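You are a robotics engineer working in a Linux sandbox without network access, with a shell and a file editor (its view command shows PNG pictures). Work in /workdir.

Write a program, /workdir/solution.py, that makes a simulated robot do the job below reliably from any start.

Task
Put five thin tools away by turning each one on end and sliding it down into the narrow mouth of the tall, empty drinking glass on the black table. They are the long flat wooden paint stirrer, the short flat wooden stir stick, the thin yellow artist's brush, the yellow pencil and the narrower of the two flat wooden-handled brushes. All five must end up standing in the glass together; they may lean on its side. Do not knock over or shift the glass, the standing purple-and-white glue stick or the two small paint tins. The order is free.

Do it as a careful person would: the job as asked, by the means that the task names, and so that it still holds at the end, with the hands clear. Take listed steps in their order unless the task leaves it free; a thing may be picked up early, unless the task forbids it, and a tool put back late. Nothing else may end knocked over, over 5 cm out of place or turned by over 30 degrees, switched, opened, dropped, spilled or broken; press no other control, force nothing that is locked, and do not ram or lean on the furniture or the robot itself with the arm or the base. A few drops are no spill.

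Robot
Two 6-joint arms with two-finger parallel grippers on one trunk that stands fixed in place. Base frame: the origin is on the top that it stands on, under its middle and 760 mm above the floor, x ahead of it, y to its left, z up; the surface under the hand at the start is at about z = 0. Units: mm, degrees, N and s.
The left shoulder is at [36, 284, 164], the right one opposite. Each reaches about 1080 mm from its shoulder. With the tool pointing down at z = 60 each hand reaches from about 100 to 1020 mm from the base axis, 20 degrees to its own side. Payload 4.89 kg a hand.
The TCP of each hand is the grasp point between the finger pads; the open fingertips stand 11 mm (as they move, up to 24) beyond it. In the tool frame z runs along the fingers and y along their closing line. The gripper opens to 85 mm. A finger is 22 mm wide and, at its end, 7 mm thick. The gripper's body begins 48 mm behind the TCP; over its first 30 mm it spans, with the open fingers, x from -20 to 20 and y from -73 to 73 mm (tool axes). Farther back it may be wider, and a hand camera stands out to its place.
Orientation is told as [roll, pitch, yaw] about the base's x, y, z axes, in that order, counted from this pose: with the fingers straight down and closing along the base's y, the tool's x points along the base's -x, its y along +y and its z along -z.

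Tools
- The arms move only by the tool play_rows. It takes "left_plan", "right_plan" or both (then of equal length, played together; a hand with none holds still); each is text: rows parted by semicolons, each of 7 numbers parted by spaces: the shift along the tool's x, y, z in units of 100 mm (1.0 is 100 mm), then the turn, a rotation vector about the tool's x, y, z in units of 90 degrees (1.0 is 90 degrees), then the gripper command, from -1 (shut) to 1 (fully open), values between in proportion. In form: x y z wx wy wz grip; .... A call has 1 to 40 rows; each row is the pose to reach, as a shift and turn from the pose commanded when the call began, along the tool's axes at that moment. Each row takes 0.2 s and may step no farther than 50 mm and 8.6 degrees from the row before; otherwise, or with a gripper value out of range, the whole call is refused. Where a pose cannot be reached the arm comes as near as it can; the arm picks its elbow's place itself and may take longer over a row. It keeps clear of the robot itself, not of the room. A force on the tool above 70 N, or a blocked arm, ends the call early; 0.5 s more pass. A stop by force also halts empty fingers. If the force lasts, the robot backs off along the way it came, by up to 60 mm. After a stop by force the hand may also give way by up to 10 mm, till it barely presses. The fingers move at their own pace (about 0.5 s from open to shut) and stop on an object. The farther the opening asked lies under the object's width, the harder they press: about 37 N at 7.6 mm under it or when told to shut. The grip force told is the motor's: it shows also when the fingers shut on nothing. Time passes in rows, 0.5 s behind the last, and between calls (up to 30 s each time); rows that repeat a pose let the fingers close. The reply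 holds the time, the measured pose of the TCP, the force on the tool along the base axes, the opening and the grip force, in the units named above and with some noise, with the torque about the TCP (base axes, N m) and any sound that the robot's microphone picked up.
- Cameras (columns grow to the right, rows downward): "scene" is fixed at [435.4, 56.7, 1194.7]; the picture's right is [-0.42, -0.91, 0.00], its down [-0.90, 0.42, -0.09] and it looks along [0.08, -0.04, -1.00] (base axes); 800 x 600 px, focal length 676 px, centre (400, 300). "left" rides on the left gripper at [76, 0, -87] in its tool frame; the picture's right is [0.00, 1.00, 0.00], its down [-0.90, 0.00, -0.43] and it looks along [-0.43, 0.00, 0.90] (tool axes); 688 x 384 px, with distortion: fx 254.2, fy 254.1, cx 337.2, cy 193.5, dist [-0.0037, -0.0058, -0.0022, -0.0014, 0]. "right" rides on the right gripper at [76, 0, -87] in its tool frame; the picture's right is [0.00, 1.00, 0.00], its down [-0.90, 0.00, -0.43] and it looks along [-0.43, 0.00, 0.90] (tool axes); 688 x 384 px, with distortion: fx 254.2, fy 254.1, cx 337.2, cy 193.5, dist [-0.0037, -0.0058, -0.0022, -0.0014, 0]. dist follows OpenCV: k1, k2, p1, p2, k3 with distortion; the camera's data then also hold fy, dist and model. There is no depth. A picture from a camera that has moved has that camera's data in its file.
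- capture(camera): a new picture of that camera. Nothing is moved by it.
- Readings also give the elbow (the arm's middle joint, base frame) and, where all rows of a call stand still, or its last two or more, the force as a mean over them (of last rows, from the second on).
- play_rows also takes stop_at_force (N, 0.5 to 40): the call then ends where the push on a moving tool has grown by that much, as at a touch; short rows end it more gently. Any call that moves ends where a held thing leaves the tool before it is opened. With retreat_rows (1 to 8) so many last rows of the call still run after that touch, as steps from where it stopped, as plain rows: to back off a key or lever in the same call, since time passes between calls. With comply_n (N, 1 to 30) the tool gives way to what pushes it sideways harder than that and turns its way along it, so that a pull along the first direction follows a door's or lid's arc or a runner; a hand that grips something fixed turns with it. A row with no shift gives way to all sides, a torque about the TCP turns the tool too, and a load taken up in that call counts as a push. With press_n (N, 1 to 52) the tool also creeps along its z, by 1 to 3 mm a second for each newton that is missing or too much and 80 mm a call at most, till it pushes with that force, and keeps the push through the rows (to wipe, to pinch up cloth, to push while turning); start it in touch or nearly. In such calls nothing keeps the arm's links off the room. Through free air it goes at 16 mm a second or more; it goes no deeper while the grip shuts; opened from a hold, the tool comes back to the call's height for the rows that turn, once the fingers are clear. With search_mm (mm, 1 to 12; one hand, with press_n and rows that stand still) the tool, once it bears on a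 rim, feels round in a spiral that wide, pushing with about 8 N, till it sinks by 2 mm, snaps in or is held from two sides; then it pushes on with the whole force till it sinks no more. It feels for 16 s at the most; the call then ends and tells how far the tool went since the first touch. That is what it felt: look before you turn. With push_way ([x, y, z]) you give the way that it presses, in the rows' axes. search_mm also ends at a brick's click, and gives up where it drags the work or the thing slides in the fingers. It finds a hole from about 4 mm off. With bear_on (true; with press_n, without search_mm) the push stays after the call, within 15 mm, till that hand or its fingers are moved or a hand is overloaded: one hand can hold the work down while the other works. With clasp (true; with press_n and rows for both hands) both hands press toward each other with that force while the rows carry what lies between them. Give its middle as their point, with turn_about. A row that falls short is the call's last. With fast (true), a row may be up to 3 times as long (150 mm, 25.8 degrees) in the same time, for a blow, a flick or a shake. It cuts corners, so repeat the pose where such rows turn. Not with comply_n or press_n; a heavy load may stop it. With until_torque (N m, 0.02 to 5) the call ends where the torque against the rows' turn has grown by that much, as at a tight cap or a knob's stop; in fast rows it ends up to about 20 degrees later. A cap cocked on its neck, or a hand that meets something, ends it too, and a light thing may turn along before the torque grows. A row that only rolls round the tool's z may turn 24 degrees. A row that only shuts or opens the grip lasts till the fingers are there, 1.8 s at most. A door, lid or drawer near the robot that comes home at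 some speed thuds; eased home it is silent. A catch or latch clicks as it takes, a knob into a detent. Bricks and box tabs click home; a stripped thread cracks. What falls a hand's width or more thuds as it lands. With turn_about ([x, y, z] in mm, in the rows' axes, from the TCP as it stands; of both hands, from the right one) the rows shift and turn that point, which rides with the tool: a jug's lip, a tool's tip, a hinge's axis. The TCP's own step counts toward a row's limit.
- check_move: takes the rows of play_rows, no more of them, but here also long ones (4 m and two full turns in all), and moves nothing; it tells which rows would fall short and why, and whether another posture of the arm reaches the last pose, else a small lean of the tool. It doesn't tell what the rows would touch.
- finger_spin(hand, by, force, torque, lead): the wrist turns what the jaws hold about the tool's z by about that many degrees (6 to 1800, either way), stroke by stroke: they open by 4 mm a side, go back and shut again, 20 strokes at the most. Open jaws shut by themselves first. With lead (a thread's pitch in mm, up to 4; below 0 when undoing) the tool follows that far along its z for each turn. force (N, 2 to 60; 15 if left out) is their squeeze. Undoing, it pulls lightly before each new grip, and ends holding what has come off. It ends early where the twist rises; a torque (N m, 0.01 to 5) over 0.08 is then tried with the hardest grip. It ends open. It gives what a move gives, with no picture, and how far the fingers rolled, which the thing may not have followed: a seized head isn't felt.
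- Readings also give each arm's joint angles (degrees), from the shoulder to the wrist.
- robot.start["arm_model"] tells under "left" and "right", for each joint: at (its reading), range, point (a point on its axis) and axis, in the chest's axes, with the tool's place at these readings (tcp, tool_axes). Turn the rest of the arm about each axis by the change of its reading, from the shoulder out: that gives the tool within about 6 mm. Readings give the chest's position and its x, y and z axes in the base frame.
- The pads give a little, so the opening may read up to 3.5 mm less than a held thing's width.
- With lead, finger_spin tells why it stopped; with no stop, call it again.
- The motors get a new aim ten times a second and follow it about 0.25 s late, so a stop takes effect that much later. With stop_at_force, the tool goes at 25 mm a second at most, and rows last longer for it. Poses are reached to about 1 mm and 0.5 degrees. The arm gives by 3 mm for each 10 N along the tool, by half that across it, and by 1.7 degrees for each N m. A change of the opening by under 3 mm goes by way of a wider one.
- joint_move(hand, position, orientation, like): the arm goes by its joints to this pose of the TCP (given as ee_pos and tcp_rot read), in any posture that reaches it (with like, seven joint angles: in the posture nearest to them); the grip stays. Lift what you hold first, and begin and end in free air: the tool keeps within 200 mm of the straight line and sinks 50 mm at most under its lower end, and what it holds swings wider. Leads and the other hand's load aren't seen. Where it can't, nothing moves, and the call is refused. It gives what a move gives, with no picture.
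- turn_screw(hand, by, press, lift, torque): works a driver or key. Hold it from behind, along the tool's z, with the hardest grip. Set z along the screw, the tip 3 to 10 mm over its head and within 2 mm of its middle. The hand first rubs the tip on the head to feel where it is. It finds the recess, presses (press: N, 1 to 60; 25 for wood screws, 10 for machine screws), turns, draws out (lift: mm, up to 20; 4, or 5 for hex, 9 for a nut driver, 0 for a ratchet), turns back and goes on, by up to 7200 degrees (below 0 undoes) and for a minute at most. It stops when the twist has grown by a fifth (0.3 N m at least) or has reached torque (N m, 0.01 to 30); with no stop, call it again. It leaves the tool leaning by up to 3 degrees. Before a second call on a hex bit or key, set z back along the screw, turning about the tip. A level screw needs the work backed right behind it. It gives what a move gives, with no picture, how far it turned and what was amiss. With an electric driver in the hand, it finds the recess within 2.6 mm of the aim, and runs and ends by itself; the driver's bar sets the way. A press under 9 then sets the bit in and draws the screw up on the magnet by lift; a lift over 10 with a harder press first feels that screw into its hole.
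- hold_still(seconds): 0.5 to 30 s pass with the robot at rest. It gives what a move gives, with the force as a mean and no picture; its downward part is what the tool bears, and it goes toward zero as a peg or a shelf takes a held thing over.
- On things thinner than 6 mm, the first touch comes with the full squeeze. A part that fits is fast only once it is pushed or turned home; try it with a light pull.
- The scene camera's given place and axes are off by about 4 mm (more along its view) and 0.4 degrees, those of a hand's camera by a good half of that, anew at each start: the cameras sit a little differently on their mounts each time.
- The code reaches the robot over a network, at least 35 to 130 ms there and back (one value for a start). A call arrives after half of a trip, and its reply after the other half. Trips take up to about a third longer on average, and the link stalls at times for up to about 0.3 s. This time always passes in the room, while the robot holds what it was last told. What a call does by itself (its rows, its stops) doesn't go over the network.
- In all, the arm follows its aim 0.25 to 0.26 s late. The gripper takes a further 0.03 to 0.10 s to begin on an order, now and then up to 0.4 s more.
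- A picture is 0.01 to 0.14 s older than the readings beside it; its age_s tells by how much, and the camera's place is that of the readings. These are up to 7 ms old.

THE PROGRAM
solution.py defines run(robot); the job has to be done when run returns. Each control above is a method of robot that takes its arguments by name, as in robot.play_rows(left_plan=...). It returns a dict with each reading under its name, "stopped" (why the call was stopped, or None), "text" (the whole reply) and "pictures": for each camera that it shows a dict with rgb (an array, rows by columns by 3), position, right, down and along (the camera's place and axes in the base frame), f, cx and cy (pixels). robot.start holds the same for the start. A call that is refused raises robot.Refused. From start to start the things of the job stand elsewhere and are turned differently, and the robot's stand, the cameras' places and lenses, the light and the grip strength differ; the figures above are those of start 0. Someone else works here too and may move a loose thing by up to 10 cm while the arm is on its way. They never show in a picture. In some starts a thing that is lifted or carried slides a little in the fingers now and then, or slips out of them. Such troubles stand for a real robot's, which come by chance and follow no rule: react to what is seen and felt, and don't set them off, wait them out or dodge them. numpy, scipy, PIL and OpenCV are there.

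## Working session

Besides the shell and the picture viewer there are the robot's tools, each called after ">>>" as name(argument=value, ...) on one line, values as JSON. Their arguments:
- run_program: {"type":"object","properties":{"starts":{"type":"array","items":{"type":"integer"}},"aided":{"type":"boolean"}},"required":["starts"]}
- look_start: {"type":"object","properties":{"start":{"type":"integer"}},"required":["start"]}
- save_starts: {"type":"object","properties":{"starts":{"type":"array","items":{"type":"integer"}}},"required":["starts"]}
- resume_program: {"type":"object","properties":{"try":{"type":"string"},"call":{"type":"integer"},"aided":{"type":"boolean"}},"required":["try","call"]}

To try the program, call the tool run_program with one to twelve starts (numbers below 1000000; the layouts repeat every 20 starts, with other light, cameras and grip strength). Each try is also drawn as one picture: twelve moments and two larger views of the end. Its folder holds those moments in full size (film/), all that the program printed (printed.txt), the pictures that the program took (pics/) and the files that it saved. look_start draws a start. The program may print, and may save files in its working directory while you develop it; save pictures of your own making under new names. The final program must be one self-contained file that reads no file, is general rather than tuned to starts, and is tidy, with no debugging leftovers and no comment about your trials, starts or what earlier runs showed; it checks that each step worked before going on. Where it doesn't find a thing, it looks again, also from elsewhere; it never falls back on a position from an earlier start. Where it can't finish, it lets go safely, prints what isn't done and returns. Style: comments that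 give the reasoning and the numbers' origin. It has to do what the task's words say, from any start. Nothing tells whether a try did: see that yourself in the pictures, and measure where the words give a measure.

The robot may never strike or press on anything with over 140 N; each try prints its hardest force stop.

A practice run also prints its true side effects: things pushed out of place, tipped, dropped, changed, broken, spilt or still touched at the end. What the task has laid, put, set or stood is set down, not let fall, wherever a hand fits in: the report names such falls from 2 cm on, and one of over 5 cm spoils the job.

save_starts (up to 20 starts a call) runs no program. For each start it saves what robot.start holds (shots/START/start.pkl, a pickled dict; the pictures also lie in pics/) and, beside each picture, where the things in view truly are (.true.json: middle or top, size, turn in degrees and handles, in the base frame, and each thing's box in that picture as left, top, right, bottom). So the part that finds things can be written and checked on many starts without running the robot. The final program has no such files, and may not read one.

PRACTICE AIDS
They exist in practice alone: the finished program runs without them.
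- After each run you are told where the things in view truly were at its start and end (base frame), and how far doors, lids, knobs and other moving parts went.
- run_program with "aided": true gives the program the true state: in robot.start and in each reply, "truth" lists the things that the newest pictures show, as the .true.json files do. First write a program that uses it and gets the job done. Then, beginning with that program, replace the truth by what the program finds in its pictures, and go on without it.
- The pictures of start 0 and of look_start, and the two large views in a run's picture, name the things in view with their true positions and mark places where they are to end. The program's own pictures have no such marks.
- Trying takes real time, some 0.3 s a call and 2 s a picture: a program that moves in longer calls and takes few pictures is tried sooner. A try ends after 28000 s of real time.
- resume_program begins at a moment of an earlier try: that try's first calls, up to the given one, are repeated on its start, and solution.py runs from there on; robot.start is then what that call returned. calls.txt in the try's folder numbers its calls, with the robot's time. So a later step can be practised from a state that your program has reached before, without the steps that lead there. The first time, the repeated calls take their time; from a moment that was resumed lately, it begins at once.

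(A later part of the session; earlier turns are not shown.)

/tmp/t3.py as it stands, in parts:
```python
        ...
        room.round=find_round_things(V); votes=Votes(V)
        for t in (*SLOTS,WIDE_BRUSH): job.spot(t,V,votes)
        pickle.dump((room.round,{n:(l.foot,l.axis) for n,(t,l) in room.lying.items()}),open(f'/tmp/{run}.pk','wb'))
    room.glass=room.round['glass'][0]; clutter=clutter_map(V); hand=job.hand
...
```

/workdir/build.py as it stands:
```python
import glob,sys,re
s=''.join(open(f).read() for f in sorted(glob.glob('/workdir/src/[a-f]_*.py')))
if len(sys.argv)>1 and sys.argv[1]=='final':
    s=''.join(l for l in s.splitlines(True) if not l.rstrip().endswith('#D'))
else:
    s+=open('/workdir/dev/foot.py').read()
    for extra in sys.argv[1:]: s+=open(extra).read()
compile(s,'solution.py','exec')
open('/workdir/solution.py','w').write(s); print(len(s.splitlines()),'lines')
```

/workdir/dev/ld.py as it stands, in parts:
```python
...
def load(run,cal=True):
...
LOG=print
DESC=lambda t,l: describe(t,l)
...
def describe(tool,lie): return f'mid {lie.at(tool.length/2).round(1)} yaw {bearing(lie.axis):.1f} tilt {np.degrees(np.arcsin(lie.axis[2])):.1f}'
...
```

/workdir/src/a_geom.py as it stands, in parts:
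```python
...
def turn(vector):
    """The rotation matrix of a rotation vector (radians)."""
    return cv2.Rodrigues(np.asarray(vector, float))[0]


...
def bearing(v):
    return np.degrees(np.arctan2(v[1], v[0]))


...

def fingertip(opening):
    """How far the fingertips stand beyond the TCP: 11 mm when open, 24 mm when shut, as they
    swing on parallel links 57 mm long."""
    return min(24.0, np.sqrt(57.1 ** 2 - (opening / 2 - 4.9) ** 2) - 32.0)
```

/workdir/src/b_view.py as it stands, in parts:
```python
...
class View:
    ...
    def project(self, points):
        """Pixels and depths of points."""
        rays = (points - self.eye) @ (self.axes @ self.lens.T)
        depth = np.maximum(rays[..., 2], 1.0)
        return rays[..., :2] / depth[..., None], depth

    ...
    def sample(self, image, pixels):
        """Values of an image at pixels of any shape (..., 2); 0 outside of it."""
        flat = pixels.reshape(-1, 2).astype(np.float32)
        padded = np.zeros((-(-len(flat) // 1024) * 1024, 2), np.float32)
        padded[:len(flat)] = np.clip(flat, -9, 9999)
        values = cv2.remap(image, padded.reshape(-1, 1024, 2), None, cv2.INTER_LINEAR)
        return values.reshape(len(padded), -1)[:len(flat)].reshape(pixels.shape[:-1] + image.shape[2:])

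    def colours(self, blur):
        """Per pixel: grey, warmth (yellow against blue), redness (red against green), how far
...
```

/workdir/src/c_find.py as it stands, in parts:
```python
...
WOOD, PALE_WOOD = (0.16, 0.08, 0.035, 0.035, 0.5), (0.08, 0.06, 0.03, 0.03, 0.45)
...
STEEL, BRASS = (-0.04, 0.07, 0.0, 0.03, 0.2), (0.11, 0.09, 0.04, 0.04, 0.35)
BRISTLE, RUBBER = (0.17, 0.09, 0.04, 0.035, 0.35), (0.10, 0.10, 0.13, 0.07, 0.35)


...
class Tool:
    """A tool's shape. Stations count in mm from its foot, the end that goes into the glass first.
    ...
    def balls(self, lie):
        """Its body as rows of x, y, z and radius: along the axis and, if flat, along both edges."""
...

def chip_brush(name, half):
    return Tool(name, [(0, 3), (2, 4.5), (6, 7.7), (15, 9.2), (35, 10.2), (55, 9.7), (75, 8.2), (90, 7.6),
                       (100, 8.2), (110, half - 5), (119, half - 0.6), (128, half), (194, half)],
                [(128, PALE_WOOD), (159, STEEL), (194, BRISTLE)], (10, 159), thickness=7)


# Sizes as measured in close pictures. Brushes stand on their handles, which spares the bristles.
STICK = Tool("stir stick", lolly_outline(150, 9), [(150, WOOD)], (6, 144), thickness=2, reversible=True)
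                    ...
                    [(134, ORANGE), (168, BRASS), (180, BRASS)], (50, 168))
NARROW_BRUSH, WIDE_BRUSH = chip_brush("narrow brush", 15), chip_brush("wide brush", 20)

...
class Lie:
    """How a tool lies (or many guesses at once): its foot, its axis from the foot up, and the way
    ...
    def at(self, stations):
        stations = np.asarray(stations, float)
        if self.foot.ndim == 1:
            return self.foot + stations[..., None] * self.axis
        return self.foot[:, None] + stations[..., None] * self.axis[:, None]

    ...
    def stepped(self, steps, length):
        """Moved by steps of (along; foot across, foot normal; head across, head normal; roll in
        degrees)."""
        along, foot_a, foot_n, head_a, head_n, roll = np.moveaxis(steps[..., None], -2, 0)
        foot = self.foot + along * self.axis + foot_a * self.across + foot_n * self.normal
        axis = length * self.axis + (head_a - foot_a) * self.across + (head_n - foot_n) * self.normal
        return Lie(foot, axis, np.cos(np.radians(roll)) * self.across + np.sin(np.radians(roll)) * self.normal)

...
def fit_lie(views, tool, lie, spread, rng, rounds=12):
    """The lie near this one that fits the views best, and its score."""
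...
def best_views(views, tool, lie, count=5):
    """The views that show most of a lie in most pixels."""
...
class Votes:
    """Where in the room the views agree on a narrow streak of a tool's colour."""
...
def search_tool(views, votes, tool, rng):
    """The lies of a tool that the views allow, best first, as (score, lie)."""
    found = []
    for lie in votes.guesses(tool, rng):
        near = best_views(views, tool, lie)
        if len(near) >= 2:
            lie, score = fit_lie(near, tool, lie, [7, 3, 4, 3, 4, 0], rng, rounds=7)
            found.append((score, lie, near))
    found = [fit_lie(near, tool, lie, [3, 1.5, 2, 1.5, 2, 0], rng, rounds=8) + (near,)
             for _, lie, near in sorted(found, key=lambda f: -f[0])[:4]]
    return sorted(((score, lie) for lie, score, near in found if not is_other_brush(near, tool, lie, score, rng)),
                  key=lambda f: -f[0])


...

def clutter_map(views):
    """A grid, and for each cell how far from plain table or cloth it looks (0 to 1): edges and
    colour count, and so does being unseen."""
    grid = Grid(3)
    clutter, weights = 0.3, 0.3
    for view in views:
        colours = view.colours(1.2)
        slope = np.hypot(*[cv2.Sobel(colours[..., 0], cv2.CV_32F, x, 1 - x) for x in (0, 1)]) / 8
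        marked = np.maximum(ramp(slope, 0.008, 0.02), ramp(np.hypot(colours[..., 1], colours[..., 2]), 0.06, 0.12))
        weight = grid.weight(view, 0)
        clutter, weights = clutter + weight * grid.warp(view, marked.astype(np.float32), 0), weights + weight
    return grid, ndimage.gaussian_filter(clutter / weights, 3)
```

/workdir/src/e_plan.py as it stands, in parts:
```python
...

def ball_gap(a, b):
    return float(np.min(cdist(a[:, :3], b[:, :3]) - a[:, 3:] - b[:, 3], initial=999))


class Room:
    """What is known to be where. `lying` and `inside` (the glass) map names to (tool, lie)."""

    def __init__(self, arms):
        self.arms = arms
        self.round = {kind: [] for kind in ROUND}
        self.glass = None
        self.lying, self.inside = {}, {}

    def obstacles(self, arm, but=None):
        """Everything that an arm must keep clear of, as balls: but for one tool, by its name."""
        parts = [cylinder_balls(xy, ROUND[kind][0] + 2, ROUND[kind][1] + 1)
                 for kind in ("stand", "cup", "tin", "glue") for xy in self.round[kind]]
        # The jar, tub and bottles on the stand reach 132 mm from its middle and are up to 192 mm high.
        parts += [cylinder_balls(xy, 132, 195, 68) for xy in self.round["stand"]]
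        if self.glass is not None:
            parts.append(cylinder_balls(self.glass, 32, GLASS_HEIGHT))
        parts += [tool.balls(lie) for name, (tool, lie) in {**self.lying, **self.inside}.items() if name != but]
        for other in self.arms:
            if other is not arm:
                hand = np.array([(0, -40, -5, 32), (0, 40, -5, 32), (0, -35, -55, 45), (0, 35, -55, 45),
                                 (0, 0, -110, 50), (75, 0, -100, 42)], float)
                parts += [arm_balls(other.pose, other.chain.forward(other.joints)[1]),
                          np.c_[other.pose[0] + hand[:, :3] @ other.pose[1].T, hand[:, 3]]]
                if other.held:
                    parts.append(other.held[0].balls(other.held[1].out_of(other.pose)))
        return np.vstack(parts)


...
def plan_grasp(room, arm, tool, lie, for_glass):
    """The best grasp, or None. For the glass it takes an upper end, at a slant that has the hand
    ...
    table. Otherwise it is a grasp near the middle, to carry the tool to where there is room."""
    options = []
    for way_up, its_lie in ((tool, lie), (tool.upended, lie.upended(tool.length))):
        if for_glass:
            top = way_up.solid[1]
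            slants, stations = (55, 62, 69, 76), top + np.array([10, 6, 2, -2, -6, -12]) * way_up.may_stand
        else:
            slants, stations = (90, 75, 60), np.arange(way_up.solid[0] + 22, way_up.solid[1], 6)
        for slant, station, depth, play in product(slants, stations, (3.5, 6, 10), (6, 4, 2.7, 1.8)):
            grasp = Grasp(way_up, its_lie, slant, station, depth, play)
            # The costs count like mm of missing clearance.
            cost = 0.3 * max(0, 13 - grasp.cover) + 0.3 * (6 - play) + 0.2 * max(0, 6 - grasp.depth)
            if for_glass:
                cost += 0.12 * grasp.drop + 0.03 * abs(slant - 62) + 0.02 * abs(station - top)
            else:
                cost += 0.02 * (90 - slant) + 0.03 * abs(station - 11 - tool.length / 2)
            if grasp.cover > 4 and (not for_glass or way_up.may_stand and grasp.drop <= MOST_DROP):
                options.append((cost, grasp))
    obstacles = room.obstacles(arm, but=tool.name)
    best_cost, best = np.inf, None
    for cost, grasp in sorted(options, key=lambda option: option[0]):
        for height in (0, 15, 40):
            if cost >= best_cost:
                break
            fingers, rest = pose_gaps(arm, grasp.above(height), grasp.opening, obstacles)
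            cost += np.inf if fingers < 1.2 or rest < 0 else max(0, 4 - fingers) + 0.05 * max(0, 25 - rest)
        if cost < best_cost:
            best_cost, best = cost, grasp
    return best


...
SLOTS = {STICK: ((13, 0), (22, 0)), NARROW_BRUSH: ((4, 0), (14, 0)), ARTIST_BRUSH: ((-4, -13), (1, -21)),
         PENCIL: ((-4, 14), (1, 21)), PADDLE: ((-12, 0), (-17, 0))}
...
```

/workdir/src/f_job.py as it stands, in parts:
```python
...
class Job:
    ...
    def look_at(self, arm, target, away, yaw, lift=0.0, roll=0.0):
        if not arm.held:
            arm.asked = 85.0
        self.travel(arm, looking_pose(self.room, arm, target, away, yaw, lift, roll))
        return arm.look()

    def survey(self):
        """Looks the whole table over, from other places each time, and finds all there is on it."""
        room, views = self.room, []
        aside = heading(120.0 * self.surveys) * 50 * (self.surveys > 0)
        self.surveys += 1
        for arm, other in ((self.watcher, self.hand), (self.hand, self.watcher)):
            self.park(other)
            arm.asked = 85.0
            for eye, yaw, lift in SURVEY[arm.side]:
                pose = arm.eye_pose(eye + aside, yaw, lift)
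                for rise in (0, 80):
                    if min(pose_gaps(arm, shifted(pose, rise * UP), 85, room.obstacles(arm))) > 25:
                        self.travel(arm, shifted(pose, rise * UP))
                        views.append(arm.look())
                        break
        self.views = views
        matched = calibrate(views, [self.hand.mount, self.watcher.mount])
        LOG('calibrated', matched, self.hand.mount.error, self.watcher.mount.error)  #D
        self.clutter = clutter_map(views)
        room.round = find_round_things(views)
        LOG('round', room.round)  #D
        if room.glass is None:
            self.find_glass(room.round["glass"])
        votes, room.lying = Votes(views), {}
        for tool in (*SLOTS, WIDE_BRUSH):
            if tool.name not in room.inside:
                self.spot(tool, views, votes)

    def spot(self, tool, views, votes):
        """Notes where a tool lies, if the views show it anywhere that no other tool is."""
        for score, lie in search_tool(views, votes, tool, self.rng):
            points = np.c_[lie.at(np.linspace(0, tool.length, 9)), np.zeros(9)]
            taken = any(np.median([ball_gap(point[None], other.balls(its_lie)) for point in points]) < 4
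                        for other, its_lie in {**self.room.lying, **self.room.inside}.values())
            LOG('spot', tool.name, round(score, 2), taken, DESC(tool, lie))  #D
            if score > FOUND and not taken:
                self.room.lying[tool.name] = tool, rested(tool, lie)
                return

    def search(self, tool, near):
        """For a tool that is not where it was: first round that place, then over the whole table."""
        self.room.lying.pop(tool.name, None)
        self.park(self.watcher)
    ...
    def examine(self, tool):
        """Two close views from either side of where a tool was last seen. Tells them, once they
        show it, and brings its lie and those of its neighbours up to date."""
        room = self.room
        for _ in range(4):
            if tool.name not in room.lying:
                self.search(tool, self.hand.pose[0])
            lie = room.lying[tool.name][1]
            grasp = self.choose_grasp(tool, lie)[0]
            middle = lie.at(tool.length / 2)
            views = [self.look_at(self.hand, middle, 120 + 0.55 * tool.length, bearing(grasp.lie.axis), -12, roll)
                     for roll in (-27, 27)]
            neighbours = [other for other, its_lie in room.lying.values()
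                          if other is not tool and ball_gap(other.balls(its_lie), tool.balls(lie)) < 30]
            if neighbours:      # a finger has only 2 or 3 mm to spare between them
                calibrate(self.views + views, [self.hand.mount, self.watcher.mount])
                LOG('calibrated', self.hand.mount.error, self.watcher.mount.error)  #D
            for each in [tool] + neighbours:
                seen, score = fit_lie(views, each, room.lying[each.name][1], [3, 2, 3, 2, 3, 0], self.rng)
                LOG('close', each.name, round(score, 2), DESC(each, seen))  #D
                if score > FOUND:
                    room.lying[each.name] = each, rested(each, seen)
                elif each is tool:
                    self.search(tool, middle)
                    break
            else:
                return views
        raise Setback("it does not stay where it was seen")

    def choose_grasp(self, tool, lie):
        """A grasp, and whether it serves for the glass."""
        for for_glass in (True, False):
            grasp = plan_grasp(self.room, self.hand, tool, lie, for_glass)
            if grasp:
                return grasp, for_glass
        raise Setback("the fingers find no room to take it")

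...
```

View /workdir/pics/m.png

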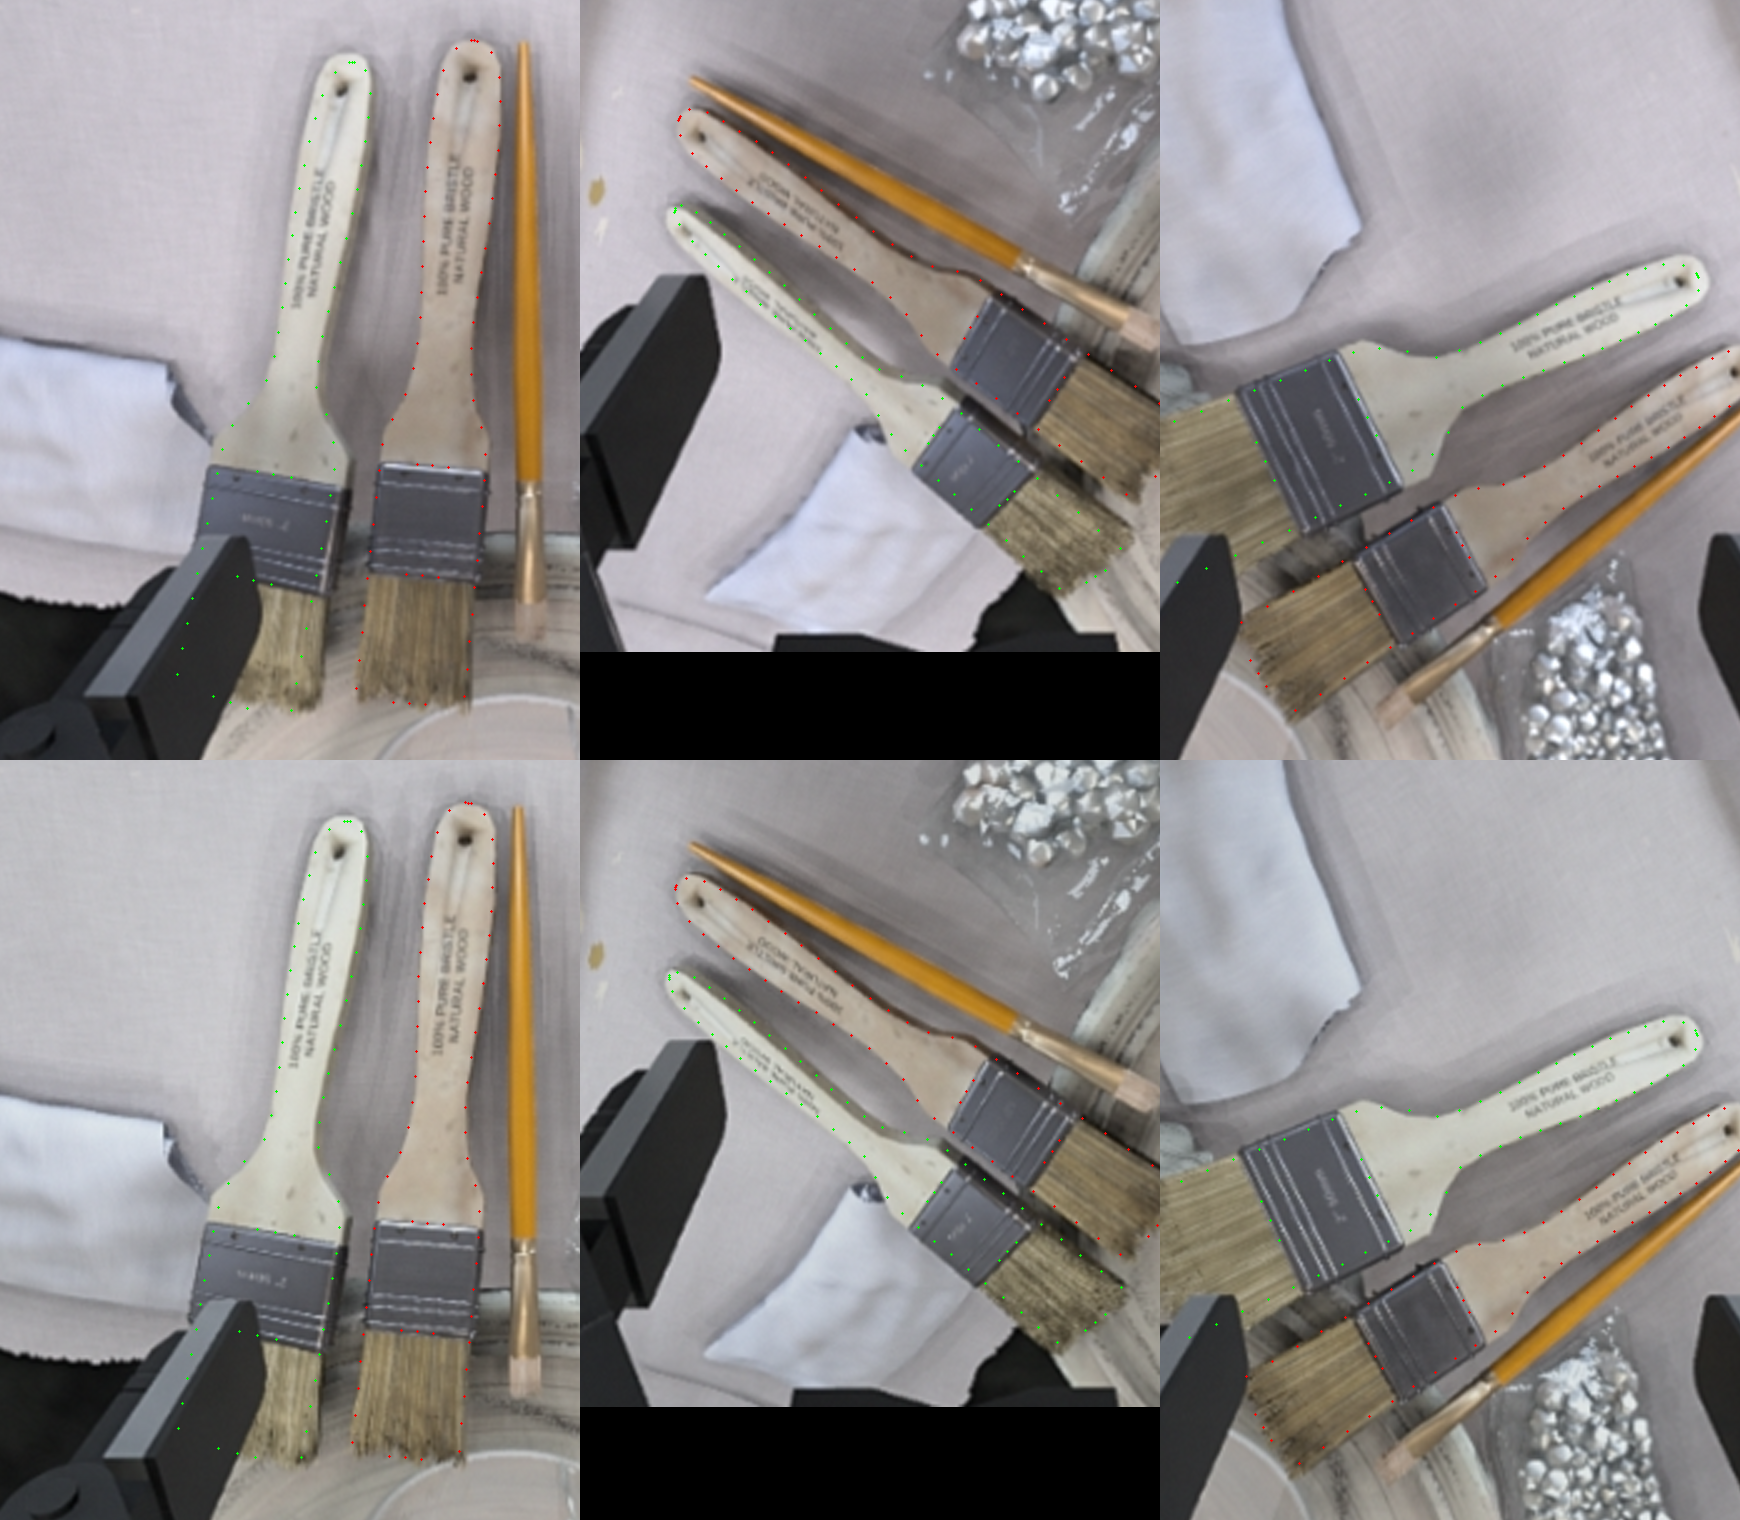

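```bash
cd /workdir && cat > /tmp/t5.py <<'E'
exec(open('/workdir/dev/ld.py').read())
rng=np.random.default_rng(0); ims=[]
BLEACHED=(0.05,0.05,0.0,0.025,0.5)
def wide(half,hw=0,t=8,f0=131,f1=163,L=198):
    return Tool('wide',[(0,3),(2,4.5),(6,7.3+hw),(15,8.8+hw),(35,9.6+hw),(55,9.2+hw),(75,8+hw),(90,7.6+hw),(103,8.5),(113,half-9),(122,half-1.5),(f0,half),(L,half)],[(f0,BLEACHED),(f1,STEEL),(L,BRISTLE)],(10,159),thickness=t)
def narrow(half,t=7,hw=0):
    return Tool('n',[(0, 3), (2, 4.5), (6, 7.7+hw), (15, 9.2+hw), (35, 10.2+hw), (55, 9.7+hw), (75, 8.2+hw), (90, 7.6+hw),(100, 8.2+hw), (110, half - 5), (119, half - 0.6), (128, half), (194, half)],[(128, PALE_WOOD), (159, STEEL), (194, BRISTLE)], (10, 159), thickness=t)
D=[]
for run in ['004_start1','004_start3','004_start5','004_start8']:
    A=load('runs/'+run); V=[v for v in A if 'brush' in v.tag]; S=[v for v in A if 'survey' in v.tag]
    rd,ly=pickle.load(open(f'/tmp/{run}.pk','rb'))
    nar=Lie(*ly['narrow brush'])
    nar,s1=fit_lie(V,NARROW_BRUSH,nar,[3,2,3,2,3,0],rng)
    W=wide(25)
    w,s=fit_lie(V,W,nar.stepped(np.array([0,-32,0,-52,-5,20.]),198),[6,4,3,4,4,12],rng,18)
    print(run,round(s,2),describe(W,w),w.across)
    for v in V:
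        print('   ',[v.sample(v.colours(1.2),v.project(l.at(np.array(st)))[0]).mean(0)[:3] for l in (nar,w) for st in ([20,30,40,90,100,115],[135,145,150],[170,180])])
    D.append((V,S,nar,w))
for kw in [dict(half=h) for h in (23,24,25,26)]+[dict(half=25,hw=h) for h in (-.7,.7)]+[dict(half=25,t=t) for t in (5,10)]+[dict(half=25,f0=128,f1=159,L=194),dict(half=25,f0=133,f1=165,L=200)]:
    print(kw,np.array([fit_lie(V,wide(**kw),w,[2,1,1,1,1,4],rng)[1] for V,S,nar,w in D]))
for kw in [dict(half=h) for h in (14.5,15,15.5,16,16.5)]+[dict(half=15.5,hw=h) for h in (-.5,.5,1)]+[dict(half=15.5,t=t) for t in (4,5.5,8.5)]:
    r=[fit_lie(V,narrow(**kw),nar,[2,1,1,1,1,4],rng) for V,S,nar,w in D]
    print(kw,np.array([x[1] for x in r]),np.array([x[0].across[2] for x in r]),np.array([x[0].at(97)[2] for x in r]))
E
python3 /tmp/t5.py; grep -n "jaw left" runs/003_start0/printed.txt | cut -c1-170
```

```text
004_start1 0.33 mid [ 385.9 -232.8   43.7] yaw -10.2 tilt 23.8 [-0.05  0.88  0.48]
    [array([0.8 , 0.09, 0.03], dtype=float32), array([ 0.58, -0.02,  0.01], dtype=float32), array([0.64, 0.22, 0.05], dtype=float32), array([0.88, 0.05, 0.01], dtype=float32), array([ 0.61, -0.04,  0.  ], dtype=float32), array([0.43, 0.05, 0.02], dtype=float32)]
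    [array([0.78, 0.1 , 0.03], dtype=float32), array([ 0.58, -0.04,  0.  ], dtype=float32), array([0.65, 0.23, 0.06], dtype=float32), array([0.89, 0.07, 0.01], dtype=float32), array([ 0.65, -0.05, -0.  ], dtype=float32), array([0.66, 0.19, 0.04], dtype=float32)]
    [array([0.79, 0.07, 0.03], dtype=float32), array([ 0.53, -0.02,  0.01], dtype=float32), array([0.63, 0.2 , 0.05], dtype=float32), array([0.85, 0.03, 0.01], dtype=float32), array([ 0.57, -0.05,  0.01], dtype=float32), array([0.66, 0.16, 0.03], dtype=float32)]
004_start3 0.35 mid [ 385.  -282.3   43.7] yaw -9.5 tilt 24.8 [-0.07  0.88  0.47]
    [array([0.84, 0.08, 0.03], dtype=float32), array([ 0.6 , -0.02,  0.01], dtype=float32), array([0.64, 0.2 , 0.05], dtype=float32), array([0.91, 0.04, 0.01], dtype=float32), array([ 0.66, -0.06,  0.  ], dtype=float32), array([0.48, 0.08, 0.02], dtype=float32)]
    [array([0.83, 0.09, 0.03], dtype=float32), array([ 0.64, -0.04,  0.  ], dtype=float32), array([0.67, 0.21, 0.05], dtype=float32), array([0.91, 0.05, 0.01], dtype=float32), array([ 0.71, -0.06, -0.  ], dtype=float32), array([0.66, 0.17, 0.04], dtype=float32)]
    [array([0.86, 0.06, 0.03], dtype=float32), array([ 0.6 , -0.01,  0.02], dtype=float32), array([0.66, 0.19, 0.05], dtype=float32), array([0.9 , 0.03, 0.01], dtype=float32), array([ 0.62, -0.04,  0.01], dtype=float32), array([0.68, 0.16, 0.04], dtype=float32)]
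004_start5 0.37 mid [ 336.3 -182.4   42.9] yaw -9.2 tilt 21.1 [-0.1   0.81  0.58]
    [array([0.84, 0.08, 0.03], dtype=float32), array([ 0.62, -0.02,  0.01], dtype=float32), array([0.66, 0.21, 0.05], dtype=float32), array([0.9 , 0.04, 0.01], dtype=float32), array([ 0.63, -0.04,  0.01], dtype=float32), array([0.44, 0.06, 0.02], dtype=float32)]
    [array([0.81, 0.09, 0.03], dtype=float32), array([ 0.6 , -0.03,  0.01], dtype=float32), array([0.66, 0.23, 0.05], dtype=float32), array([0.88, 0.05, 0.01], dtype=float32), array([ 0.66, -0.03,  0.  ], dtype=float32), array([0.68, 0.17, 0.03], dtype=float32)]
    [array([0.83, 0.07, 0.03], dtype=float32), array([ 0.54, -0.01,  0.01], dtype=float32), array([0.65, 0.2 , 0.05], dtype=float32), array([0.89, 0.03, 0.01], dtype=float32), array([ 0.63, -0.04,  0.01], dtype=float32), array([0.7 , 0.15, 0.03], dtype=float32)]
004_start8 0.35 mid [ 335.6 -232.7   42.5] yaw -10.1 tilt 23.7 [-0.05  0.88  0.47]
    [array([0.87, 0.09, 0.03], dtype=float32), array([ 0.62, -0.01,  0.01], dtype=float32), array([0.69, 0.21, 0.05], dtype=float32), array([0.95, 0.05, 0.01], dtype=float32), array([ 0.64, -0.03,  0.  ], dtype=float32), array([0.46, 0.05, 0.01], dtype=float32)]
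    [array([0.85, 0.09, 0.03], dtype=float32), array([ 0.63, -0.03,  0.01], dtype=float32), array([0.72, 0.21, 0.05], dtype=float32), array([0.95, 0.05, 0.01], dtype=float32), array([ 0.71, -0.05, -0.  ], dtype=float32), array([0.69, 0.17, 0.03], dtype=float32)]
    [array([0.87, 0.07, 0.03], dtype=float32), array([0.6 , 0.  , 0.02], dtype=float32), array([0.7 , 0.19, 0.05], dtype=float32), array([0.94, 0.03, 0.01], dtype=float32), array([ 0.63, -0.03,  0.01], dtype=float32), array([0.72, 0.16, 0.03], dtype=float32)]
{'half': 23} [0.35 0.36 0.37 0.37]
{'half': 24} [0.34 0.36 0.36 0.37]
{'half': 25} [0.33 0.35 0.36 0.35]
{'half': 26} [0.32 0.34 0.36 0.35]
{'half': 25, 'hw': -0.7} [0.33 0.35 0.36 0.36]
{'half': 25, 'hw': 0.7} [0.31 0.33 0.35 0.34]
{'half': 25, 't': 5} [0.35 0.38 0.38 0.37]
{'half': 25, 't': 10} [0.31 0.33 0.34 0.34]
{'half': 25, 'f0': 128, 'f1': 159, 'L': 194} [0.35 0.36 0.38 0.37]
{'half': 25, 'f0': 133, 'f1': 165, 'L': 200} [0.31 0.32 0.35 0.34]
{'half': 14.5} [0.41 0.42 0.43 0.42] [0.37 0.34 0.37 0.27] [49.73 48.34 49.16 47.98]
{'half': 15} [0.42 0.43 0.44 0.42] [0.35 0.35 0.35 0.32] [49.22 48.35 48.68 47.76]
{'half': 15.5} [0.41 0.42 0.43 0.41] [0.36 0.36 0.35 0.22] [48.84 47.5  48.38 47.17]
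{'half': 16} [0.4  0.41 0.42 0.41] [0.36 0.37 0.37 0.36] [48.94 47.24 48.33 47.53]
{'half': 16.5} [0.39 0.4  0.41 0.4 ] [0.36 0.37 0.38 0.36] [48.8  46.98 48.06 47.77]
{'half': 15.5, 'hw': -0.5} [0.41 0.41 0.43 0.42] [0.21 0.18 0.19 0.32] [48.13 46.94 48.06 48.05]
{'half': 15.5, 'hw': 0.5} [0.39 0.39 0.41 0.41] [0.36 0.35 0.36 0.35] [48.6  47.78 48.49 47.92]
{'half': 15.5, 'hw': 1} [0.36 0.39 0.4  0.39] [0.1  0.37 0.38 0.36] [47.11 47.76 48.26 47.69]
{'half': 15.5, 't': 4} [0.42 0.43 0.45 0.42] [0.23 0.21 0.21 0.06] [49.   47.95 48.15 47.25]
{'half': 15.5, 't': 5.5} [0.4  0.41 0.42 0.41] [0.13 0.12 0.12 0.13] [48.27 47.32 48.33 47.17]
{'half': 15.5, 't': 8.5} [0.4  0.41 0.43 0.41] [0.36 0.36 0.37 0.37] [48.6  47.44 48.2  47.48]
7:jaw left 2 at [829.5 132.   87.8] err [-0.1  0.   0.1] 0.5 None [  2.  48.  65. 115.  60.  93.] F [0.1, -0.2, 0.4] open 17.9 37.1 t 15.1 fk [0.4 0.9 0.3]
38:jaw left 2 at [580.1 120.5 171.5] err [-0.1  0.  -0.1] 0.0 None [ 10.  20. 134. 211.  73. -11.] F [-0.1, -0.7, 0.1] open 26.7 0.1 t 41.2 fk [-0.3 -0.4 -0.2]
48:jaw left 2 at [ 439.  -164.2   96.4] err [ 0.   0.  -0.1] 0.0 None [ 45.  34.  82. 113.  87.  45.] F [0.6, 0.5, 1.1] open 9.2 36.9 t 64.1 fk [-0.5 -0.1 -0. ]
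79:jaw left 2 at [570.5 108.9 185.9] err [0.1 0.  0. ] 0.0 None [ 12.  17. 134. 207.  75. -10.] F [-0.6, 0.4, 0.2] open 18.0 0.0 t 88.2 fk [ 0.2 -0.4  0.2]
89:jaw left 2 at [738.8 166.5  27.1] err [-0.1  0.   0. ] 0.0 None [ 3. 48. 68. 98. 69. 47.] F [0.1, -0.2, 0.2] open 0.0 27.9 t 112.3 fk [-0.1 -0.3 -0.2]
99:jaw left 2 at [582.6 136.5 170.6] err [0.1 0.  0. ] 0.0 None [  7.  19. 135. 212.  70. -11.] F [-0.1, -0.2, -0.4] open 10.1 0.2 t 138.9 fk [-0.  -0.   0.2]
130:jaw left 2 at [ 436.1 -193.5  100.8] err [-1.1 -0.4  0.2] 0.0 None [ 47.  37.  76. 110.  88.  41.] F [0.1, 0.2, 1.8] open 0.0 26.8 t 161.6 fk [-0.2  0.1 -0.2]
161:jaw left 2 at [568.4 126.5 170.2] err [0. 0. 0.] 0.0 None [  9.  18. 136. 210.  73. -11.] F [-0.9, -0.7, 0.9] open 9.9 0.1 t 186.2 fk [-0.   0.  -0.1]
171:jaw left 2 at [501.  333.7  88.5] err [ 0.  -0.1  0. ] 0.0 None [-22.   5. 128. 121.  62.  65.] F [-0.1, -1.0, -0.4] open 26.3 36.9 t 210.8 fk [-0.1  0.1 -0.1]
202:jaw left 2 at [553.8 135.4 242.9] err [ 0.  -0.1  0. ] 0.5 None [  8.   6. 137. 202.  72. -11.] F [0.1, 0.0, -0.5] open 35.9 0.1 t 237.2 fk [ 0.2 -0.4  0.3]
```

```bash
cd /workdir && python3 - <<'E'
s=open('src/c_find.py').read()
s=s.replace('''BRISTLE, RUBBER = (0.17, 0.09, 0.04, 0.035, 0.35), (0.10, 0.10, 0.13, 0.07, 0.35)
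''','''BRISTLE, RUBBER = (0.19, 0.09, 0.045, 0.035, 0.35), (0.10, 0.10, 0.13, 0.07, 0.35)
BLEACHED = (0.045, 0.05, 0.01, 0.025, 0.5)
''')
a=s.index('def chip_brush'); b=s.index('# Sizes as measured')
s=s[:a]+'''def chip_brush(name, half, wood):
    return Tool(name, [(0, 3), (2, 4.5), (6, 7.7), (15, 9.2), (35, 10.2), (55, 9.7), (75, 8.2), (90, 7.6),
                       (100, 8.2), (110, 0.65 * half), (120, half - 1), (128, half), (194, half)],
                [(128, wood), (159, STEEL), (194, BRISTLE)], (10, 159), thickness=5.5)


'''+s[b:]
s=s.replace('chip_brush("narrow brush", 15), chip_brush("wide brush", 20)','chip_brush("narrow brush", 15.5, PALE_WOOD), chip_brush("wide brush", 24, BLEACHED)')
a=s.index('    return sorted(((score, lie) for lie, score, near in found if not is_other_brush'); b=s.index('def clutter_map')
s=s[:a]+'''    return sorted(((score, lie) for lie, score, near in found if not is_wide_brush(near, tool, lie, score, rng)),
                  key=lambda f: -f[0])


def is_wide_brush(views, tool, lie, score, rng):
    """The two flat brushes differ in little but the width of the head."""
    return tool is NARROW_BRUSH and fit_lie(views, WIDE_BRUSH, lie, [2, 1, 1, 2, 1, 10], rng, rounds=9)[1] > score


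def wide_brush_beside(views, narrow, rng):
    """The wide brush's lie, or None. It matters only where it leaves the fingers little room, so it
    is looked for at both sides of the narrow one, with gaps of 10 to 30 mm."""
    guesses = [narrow.stepped(np.array([0, side * (20 + gap), 0, side * (40 + gap), 0, 0]), WIDE_BRUSH.length)
               for side in (-1, 1) for gap in (10, 30)]
    near = best_views(views, NARROW_BRUSH, narrow)
    lie, score = max((fit_lie(near, WIDE_BRUSH, guess, [6, 5, 3, 5, 5, 12], rng, rounds=14) for guess in guesses),
                     key=lambda fit: fit[1] * (ball_gap(WIDE_BRUSH.balls(fit[0]), NARROW_BRUSH.balls(narrow)) > -3))
    LOG('wide', round(score, 2), DESC(WIDE_BRUSH, lie), lie.across)  #D
    return lie if score > 0.25 else None


def rested(tool, lie):
    """Pictures tell heights to about 3 mm, so a tool that seems that near the table lies on it."""
    ends = lie.at([0, tool.length])
    if ends[:, 2].max() > tool.thickness / 2 + 5:
        return lie
    ends[:, 2] = tool.thickness / 2
    return Lie(ends[0], ends[1] - ends[0])


'''+s[b:]
open('src/c_find.py','w').write(s)

s=open('src/e_plan.py').read()
a=s.index('def ball_gap'); b=s.index('class Room')
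gap=s[a:b]; s=s[:a]+s[b:]
s=s.replace('0.12 * grasp.drop','0.4 * grasp.drop')
s=s.replace('''            cost += np.inf if fingers < 1.2 or rest < 0 else max(0, 4 - fingers) + 0.05 * max(0, 25 - rest)
''','''            # A finger needs a gap 2.5 mm wider than itself, and 4.5 where another grasp is left to try.
            tight = fingers < 1 or fingers + grasp.play < (4.5 if for_glass else 2.5) or rest < 0
            cost += np.inf if tight else max(0, 4 - fingers) + 0.05 * max(0, 25 - rest)
''')
open('src/e_plan.py','w').write(s)
s=open('src/a_geom.py').read()
s=s.replace('def fingertip(',gap.replace('def ball_gap(a, b):\n','def ball_gap(a, b):\n    """The least gap between two sets of balls, each as rows of x, y, z and radius."""\n')+'def fingertip(')
open('src/a_geom.py','w').write(s)

s=open('src/f_job.py').read()
s=s.replace('''        votes, room.lying = Votes(views), {}
        for tool in (*SLOTS, WIDE_BRUSH):
            if tool.name not in room.inside:
                self.spot(tool, views, votes)
''','''        votes = Votes(views)
        for tool in SLOTS:
            room.lying.pop(tool.name, None)
        for tool in SLOTS:
            if tool.name not in room.inside:
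                self.spot(tool, views, votes)
''')
s=s.replace('''                self.room.lying[tool.name] = tool, rested(tool, lie)
                return
''','''                self.room.lying[tool.name] = tool, rested(tool, lie)
                wide = wide_brush_beside(views, lie, self.rng) if tool is NARROW_BRUSH else None
                if wide:
                    self.room.lying[WIDE_BRUSH.name] = WIDE_BRUSH, wide
                return
''')
open('src/f_job.py','w').write(s)
E
rm /tmp/*.pk; sed -i 's/for t in (\*SLOTS,WIDE_BRUSH): job.spot/for t in SLOTS: job.spot/; s/(l.foot,l.axis)/(l.foot,l.axis,l.across)/' /tmp/t3.py; python3 /tmp/t3.py 2>&1 | grep -v "route\|watch\|^    t \|^ \[" | head -150
```

```text
spot stir stick 0.69 False mid [829.9  50.   74. ] yaw -90.2 tilt 0.3
spot narrow brush 0.45 False mid [ 381.8 -188.2   48.1] yaw -5.5 tilt 25.5
wide 0.44 mid [ 386.2 -232.9   44.7] yaw -9.9 tilt 22.7 [-0.03  0.89  0.45]
spot artist's brush 0.56 False mid [ 375.3 -163.9   42.2] yaw 0.6 tilt 28.5
spot pencil 0.6 False mid [707.4 257.9   7.3] yaw -159.0 tilt -0.2
spot paint stirrer 0.62 False mid [500.1 229.8  74.2] yaw 90.2 tilt 0.2
004_start1 [582.  86.] 4337
  stir stick True False 62 154.0 10 6 cover 9.1 drop 4.4 [24.67 52.78] 0.04
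way in 0.0 ab [[13.   -0.  ]
  narrow brush False True 90 98 3.5 1.8 cover 22.0 drop 63.0 [ 1.78 28.97] 3.06
    lay mid [328.  -12.    2.8] yaw 74.5 tilt 0.0 0.3
  narrow brush True True 76 161 2.3 6 cover 18.1 drop 0.0 [124.4   23.79] 0.05
way in 0.0 ab [[ 4.    0.  ]
  artist's brush True True 76 170 6 6 cover 19.2 drop 0.0 [ 4.19 16.52] 0.13
way in 0.0 ab [[ -4.   -13.  ]
  pencil True False 76 164.0 3.4 6 cover 14.5 drop 0.0 [80.26 22.47] 0.05
way in 0.0 ab [[-4.   14.  ]
  paint stirrer True True 62 242 6 6 cover 13.0 drop 0.0 [37.74 51.11] 0.04
way in 0.0 ab [[-12.   0.]
spot stir stick 0.7 False mid [829.5  -0.4  73.7] yaw 89.9 tilt -0.0
spot narrow brush 0.43 False mid [ 381.8 -237.4   48. ] yaw -5.8 tilt 25.6
wide 0.41 mid [ 385.8 -282.5   44.8] yaw -10.0 tilt 23.2 [-0.03  0.9   0.43]
spot artist's brush 0.55 False mid [ 375.  -213.6   42.5] yaw 0.8 tilt 28.4
spot pencil 0.61 False mid [762.9 187.3   6. ] yaw -87.9 tilt 0.5
spot paint stirrer 0.66 False mid [499.7 179.8  74.6] yaw 90.1 tilt 0.1
004_start3 [600. 174.] 4337
  stir stick True True 76 154 6 6 cover 10.9 drop 6.3 [22.14 22.82] 0.06
way in 0.5 ab [[13.   -0.  ]
  narrow brush False False 90 117.0 3.5 1.8 cover 22.0 drop 44.0 [ 1.18 28.46] 3.28
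    lay mid [346.  -66.    2.8] yaw -105.8 tilt 0.0 0.31
  narrow brush True True 76 161 2.3 6 cover 18.1 drop 0.0 [104.93  23.79] 0.05
way in 0.0 ab [[ 4.    0.  ]
  artist's brush True True 76 162 3.5 6 cover 14.9 drop 0.0 [ 4.14 22.22] 0.16
way in 0.0 ab [[ -4.   -13.  ]
  pencil True False 76 164.0 3.4 6 cover 14.5 drop 0.0 [51.81 22.47] 0.05
way in 0.0 ab [[-4.   14.  ]
  paint stirrer True True 62 242 6 6 cover 13.0 drop 0.0 [38.08 51.43] 0.05
way in 0.0 ab [[-12.   0.]
spot stir stick 0.7 False mid [779.8 100.3  73.8] yaw 89.8 tilt -0.5
spot narrow brush 0.45 False mid [ 331.6 -138.    48.9] yaw -5.7 tilt 25.8
wide 0.43 mid [ 335.8 -182.4   44.9] yaw -9.7 tilt 23.2 [-0.05  0.89  0.46]
spot artist's brush 0.52 False mid [ 324.8 -113.4   40.9] yaw 0.1 tilt 28.0
spot pencil 0.62 False mid [782.7 171.9   6.6] yaw 9.9 tilt 0.4
spot paint stirrer 0.6 False mid [449.9 280.4  74. ] yaw 90.0 tilt 0.3
004_start5 [564. 266.] 4231
  stir stick True True 62 154 10 6 cover 9.1 drop 4.4 [24.83 52.75] 0.05
way in 0.0 ab [[13.   -0.  ]
  narrow brush False False 90 117.0 3.5 1.8 cover 22.0 drop 44.0 [ 2.51 30.51] 2.93
    lay mid [292.   60.    2.8] yaw -105.7 tilt 0.0 0.41
  narrow brush True True 76 161 2.3 6 cover 18.1 drop 0.0 [105.85  23.79] 0.04
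way in 0.0 ab [[ 4.    0.  ]
  artist's brush True True 76 166 3.5 6 cover 14.9 drop 0.0 [ 3.52 20.03] 0.24
way in 0.0 ab [[ -4.   -13.  ]
  pencil True True 76 158 3.4 6 cover 14.5 drop 2.3 [44.22  2.88] 0.36
way in 0.0 ab [[-4.   14.  ]
  paint stirrer True True 62 242 6 6 cover 13.0 drop 0.0 [37.61 51.44] 0.04
way in 0.0 ab [[-12.   0.]
spot stir stick 0.65 False mid [779.9  49.9  73.1] yaw 89.8 tilt -0.6
spot narrow brush 0.41 False mid [ 331.8 -188.    47.8] yaw -5.7 tilt 25.8
wide 0.4 mid [ 335.8 -232.5   44.2] yaw -9.7 tilt 23.0 [-0.03  0.91  0.42]
spot artist's brush 0.51 False mid [ 324.7 -163.7   41.1] yaw 0.4 tilt 27.9
spot pencil 0.6 False mid [660.1 153.2   8. ] yaw 78.4 tilt 1.1
spot paint stirrer 0.58 False mid [450.  230.   73.8] yaw 90.0 tilt 0.3
004_start8 [560. 230.] 4337
  stir stick True True 62 154 10 6 cover 9.1 drop 4.4 [24.26 50.49] 0.05
way in 0.0 ab [[13.   -0.  ]
  narrow brush False False 90 117.0 3.5 1.8 cover 22.0 drop 44.0 [ 1.98 29.68] 3.19
    lay mid [292.  -12.    2.8] yaw -105.7 tilt 0.0 0.37
  narrow brush True True 76 161 2.3 6 cover 18.1 drop 0.0 [113.51  23.79] 0.04
way in 0.0 ab [[ 4.    0.  ]
  artist's brush True True 76 166 3.5 6 cover 14.9 drop 0.0 [ 3.95 20.07] 0.16
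way in 0.0 ab [[ -4.   -13.  ]
  pencil True False 69 160.0 6 6 cover 17.9 drop 0.0 [71.97 10.29] 0.22
way in 0.0 ab [[-4.   14.  ]
  paint stirrer True True 62 242 6 6 cover 13.0 drop 0.0 [37.45 51.13] 0.04
way in 0.0 ab [[-12.   0.]
```

```bash
cd /workdir && python3 - <<'E'
s=open('src/c_find.py').read()
s=s.replace('''    """Pictures tell heights to about 3 mm, so a tool that seems that near the table lies on it."""''','''    """Its shaded underside makes a tool seem up to 6 mm too high: that near the table, it lies on it."""''').replace('tool.thickness / 2 + 5:','tool.thickness / 2 + 7:')
open('src/c_find.py','w').write(s)
s=open('src/e_plan.py').read()
s=s.replace('(6, 4, 2.7, 1.8)','(6, 4, 2.7, 2, 1.4)')
open('src/e_plan.py','w').write(s)
s=open('src/f_job.py').read()
s=s.replace('''            grasp = self.choose_grasp(tool, lie)[0]
            middle = lie.at(tool.length / 2)
            views = [self.look_at(self.hand, middle, 120 + 0.55 * tool.length, bearing(grasp.lie.axis), -12, roll)
                     for roll in (-27, 27)]
''','''            # Facing as it will for the grasp spares the wrist a half turn.
            grasp = plan_grasp(room, self.hand, tool, lie, for_glass=True)
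            middle, yaw = lie.at(tool.length / 2), bearing((grasp.lie if grasp else lie).axis)
            views = [self.look_at(self.hand, middle, 120 + 0.55 * tool.length, yaw, -12, roll) for roll in (-27, 27)]
''')
open('src/f_job.py','w').write(s)
s=open('src/e_plan.py').read()
s=s.replace('''                cost += 0.02 * (90 - slant) + 0.03 * abs(station - 11 - tool.length / 2)
''','''                cost += 0.02 * (90 - slant) + 0.03 * abs(station - 11 - tool.length / 2) + 2 * (way_up is not tool)
''')
open('src/e_plan.py','w').write(s)
E
python3 build.py
```

```text
1465 lines
```

>>> run_program(starts=[0,1], aided=true)

```text
start 0: the program ran to its end; ended at 491 s after 219 calls; force stops 0; side effects: none; picture: runs/005_start0/film.png
truly, at the start (base frame, mm): wooden paint paddle middle [500.0, 230.0, 74.0], turned -90.0 degrees; tall glass middle [580.0, 120.0, 75.0], turned -90.0 degrees; round display stand middle [604.0, -166.0, 34.0], turned -90.0 degrees; yellow artist brush middle [375.0, -164.0, 42.0], turned 0.0 degrees; pencil middle [683.0, 106.0, 4.0], turned 48.0 degrees; narrow chip brush middle [382.0, -188.0, 46.0], turned -6.0 degrees; wooden stir stick middle [830.0, 50.0, 73.0], turned -90.0 degrees; glue stick middle [1026.0, 227.0, 49.0], turned -99.0 degrees; pearl paint flip lid middle [585.0, -268.0, 159.0], turned to -0.0 degrees (shut 0.0, open 150.0); gold glitter paint flip lid middle [565.0, -57.0, 159.0], turned to -0.0 degrees (shut 0.0, open 150.0); silver glitter paint flip lid middle [589.0, -88.0, 159.0], turned to -0.0 degrees (shut 0.0, open 150.0); gold paint flip lid middle [611.0, -222.0, 159.0], turned to -0.0 degrees (shut 0.0, open 150.0); black bottle cap middle [586.0, -268.0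, 148.0], turned -86.0 degrees; brown jar lid middle [661.0, -140.0, 185.0], turned -89.0 degrees; black bottle cap middle [565.0, -57.0, 148.0], turned -93.0 degrees; black bottle cap middle [589.0, -88.0, 148.0], turned -76.0 degrees
truly, at the end (base frame, mm): wooden paint paddle middle [580.0, 106.0, 136.0], turned 122.0 degrees; tall glass middle [580.0, 120.0, 75.0], turned -90.0 degrees; round display stand middle [604.0, -166.0, 34.0], turned -90.0 degrees; yellow artist brush middle [578.0, 102.0, 103.0], turned -46.0 degrees; pencil middle [595.0, 133.0, 100.0], turned -13.0 degrees; narrow chip brush middle [593.0, 113.0, 111.0], turned -31.0 degrees; glue stick middle [1026.0, 227.0, 49.0], turned -99.0 degrees; old picture on canvas middle [365.0, 485.0, 9.0], turned -90.0 degrees; pearl paint flip lid middle [585.0, -268.0, 159.0], turned to -0.0 degrees (shut 0.0, open 150.0); black bottle cap middle [586.0, -268.0, 148.0], turned -86.0 degrees; white rag middle [418.0, -351.0, 10.0]; rinsing jar middle [500.0, -630.0, 58.0], turned -90.0 degrees; silver paint flip lid middle [630.0, -285.0, 159.0], turned to -0.0 degrees (shut 0.0, open 150.0); wide chip brush middle [383.0, -234.0, 42.0], turned -10.0 degrees; black bottle cap middle [630.0, -285.0, 148.0], turned -70.0 degrees; pearl paint bottle middle [586.0, -268.0, 107.0], turned -86.0 degrees
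truly, parts that move: pearl paint flip lid turns from 0 (shut) to 150 (open) degrees: -0 at the start, -0 to -0 on the way, -0 at the end; gold glitter paint flip lid turns from 0 (shut) to 150 (open) degrees: -0 at the start, -0 to -0 on the way, -0 at the end; silver glitter paint flip lid turns from 0 (shut) to 150 (open) degrees: -0 at the start, -0 to -0 on the way, -0 at the end; gold paint flip lid turns from 0 (shut) to 150 (open) degrees: -0 at the start, -0 to -0 on the way, -0 at the end; silver paint flip lid turns from 0 (shut) to 150 (open) degrees: -0 at the start, -0 to -0 on the way, -0 at the end
all five tools stand in the glass

start 1: the program ran to its end; ended at 775 s after 347 calls; force stops 0; side effects: none; picture: runs/005_start1/film.png
truly, at the start (base frame, mm): wooden paint paddle middle [500.0, 230.0, 74.0], turned -90.0 degrees; tall glass middle [583.0, 87.0, 75.0], turned 68.0 degrees; round display stand middle [604.0, -166.0, 34.0], turned -90.0 degrees; yellow artist brush middle [375.0, -164.0, 42.0], turned 0.0 degrees; pencil middle [707.0, 258.0, 4.0], turned -159.0 degrees; narrow chip brush middle [382.0, -188.0, 46.0], turned -6.0 degrees; wooden stir stick middle [830.0, 50.0, 73.0], turned -90.0 degrees; glue stick middle [978.0, 176.0, 49.0], turned 74.0 degrees; brown jar lid middle [661.0, -140.0, 185.0], turned -89.0 degrees; gold paint flip lid middle [611.0, -222.0, 159.0], turned to -0.0 degrees (shut 0.0, open 150.0); pearl paint flip lid middle [585.0, -268.0, 159.0], turned to -0.0 degrees (shut 0.0, open 150.0); silver glitter paint flip lid middle [589.0, -88.0, 159.0], turned to -0.0 degrees (shut 0.0, open 150.0); black bottle cap middle [611.0, -222.0, 148.0], turned -98.0 degrees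; black bottle cap middle [586.0, -268.0, 148.0], turned -86.0 degrees; gold glitter paint flip lid middle [565.0, -57.0, 159.0], turned to -0.0 degrees (shut 0.0, open 150.0); black bottle cap middle [589.0, -88.0, 148.0], turned -76.0 degrees
truly, at the end (base frame, mm): wooden paint paddle middle [563.0, 97.0, 139.0], turned -16.0 degrees; tall glass middle [583.0, 87.0, 75.0], turned 68.0 degrees; round display stand middle [604.0, -166.0, 34.0], turned -90.0 degrees; yellow artist brush middle [592.0, 90.0, 101.0], turned 33.0 degrees; pencil middle [596.0, 103.0, 100.0], turned -165.0 degrees; narrow chip brush middle [345.0, 26.0, 5.0], turned -106.0 degrees; wooden stir stick middle [601.0, 75.0, 89.0], turned 152.0 degrees; glue stick middle [978.0, 176.0, 49.0], turned 74.0 degrees; old picture on canvas middle [365.0, 485.0, 9.0], turned -90.0 degrees; pearl paint flip lid middle [585.0, -268.0, 159.0], turned to -0.0 degrees (shut 0.0, open 150.0); black bottle cap middle [586.0, -268.0, 148.0], turned -86.0 degrees; white rag middle [418.0, -351.0, 10.0]; rinsing jar middle [500.0, -630.0, 58.0], turned -90.0 degrees; wide chip brush middle [383.0, -234.0, 42.0], turned -10.0 degrees; silver paint flip lid middle [630.0, -285.0, 159.0], turned to -0.0 degrees (shut 0.0, open 150.0); black bottle cap middle [630.0, -285.0, 148.0], turned -70.0 degrees
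truly, parts that move: gold paint flip lid turns from 0 (shut) to 150 (open) degrees: -0 at the start, -0 to -0 on the way, -0 at the end; pearl paint flip lid turns from 0 (shut) to 150 (open) degrees: -0 at the start, -0 to -0 on the way, -0 at the end; silver glitter paint flip lid turns from 0 (shut) to 150 (open) degrees: -0 at the start, -0 to -0 on the way, -0 at the end; gold glitter paint flip lid turns from 0 (shut) to 150 (open) degrees: -0 at the start, -0 to -0 on the way, -0 at the end; silver paint flip lid turns from 0 (shut) to 150 (open) degrees: -0 at the start, -0 to -0 on the way, -0 at the end
narrow brush: it is not seen in the fingers
narrow brush: it is not seen in the fingers
narrow brush: it is not seen in the fingers
narrow brush: it is not seen in the fingers
narrow brush: it is not seen in the fingers
narrow brush: it is not seen in the fingers
not in the glass: narrow brush
```

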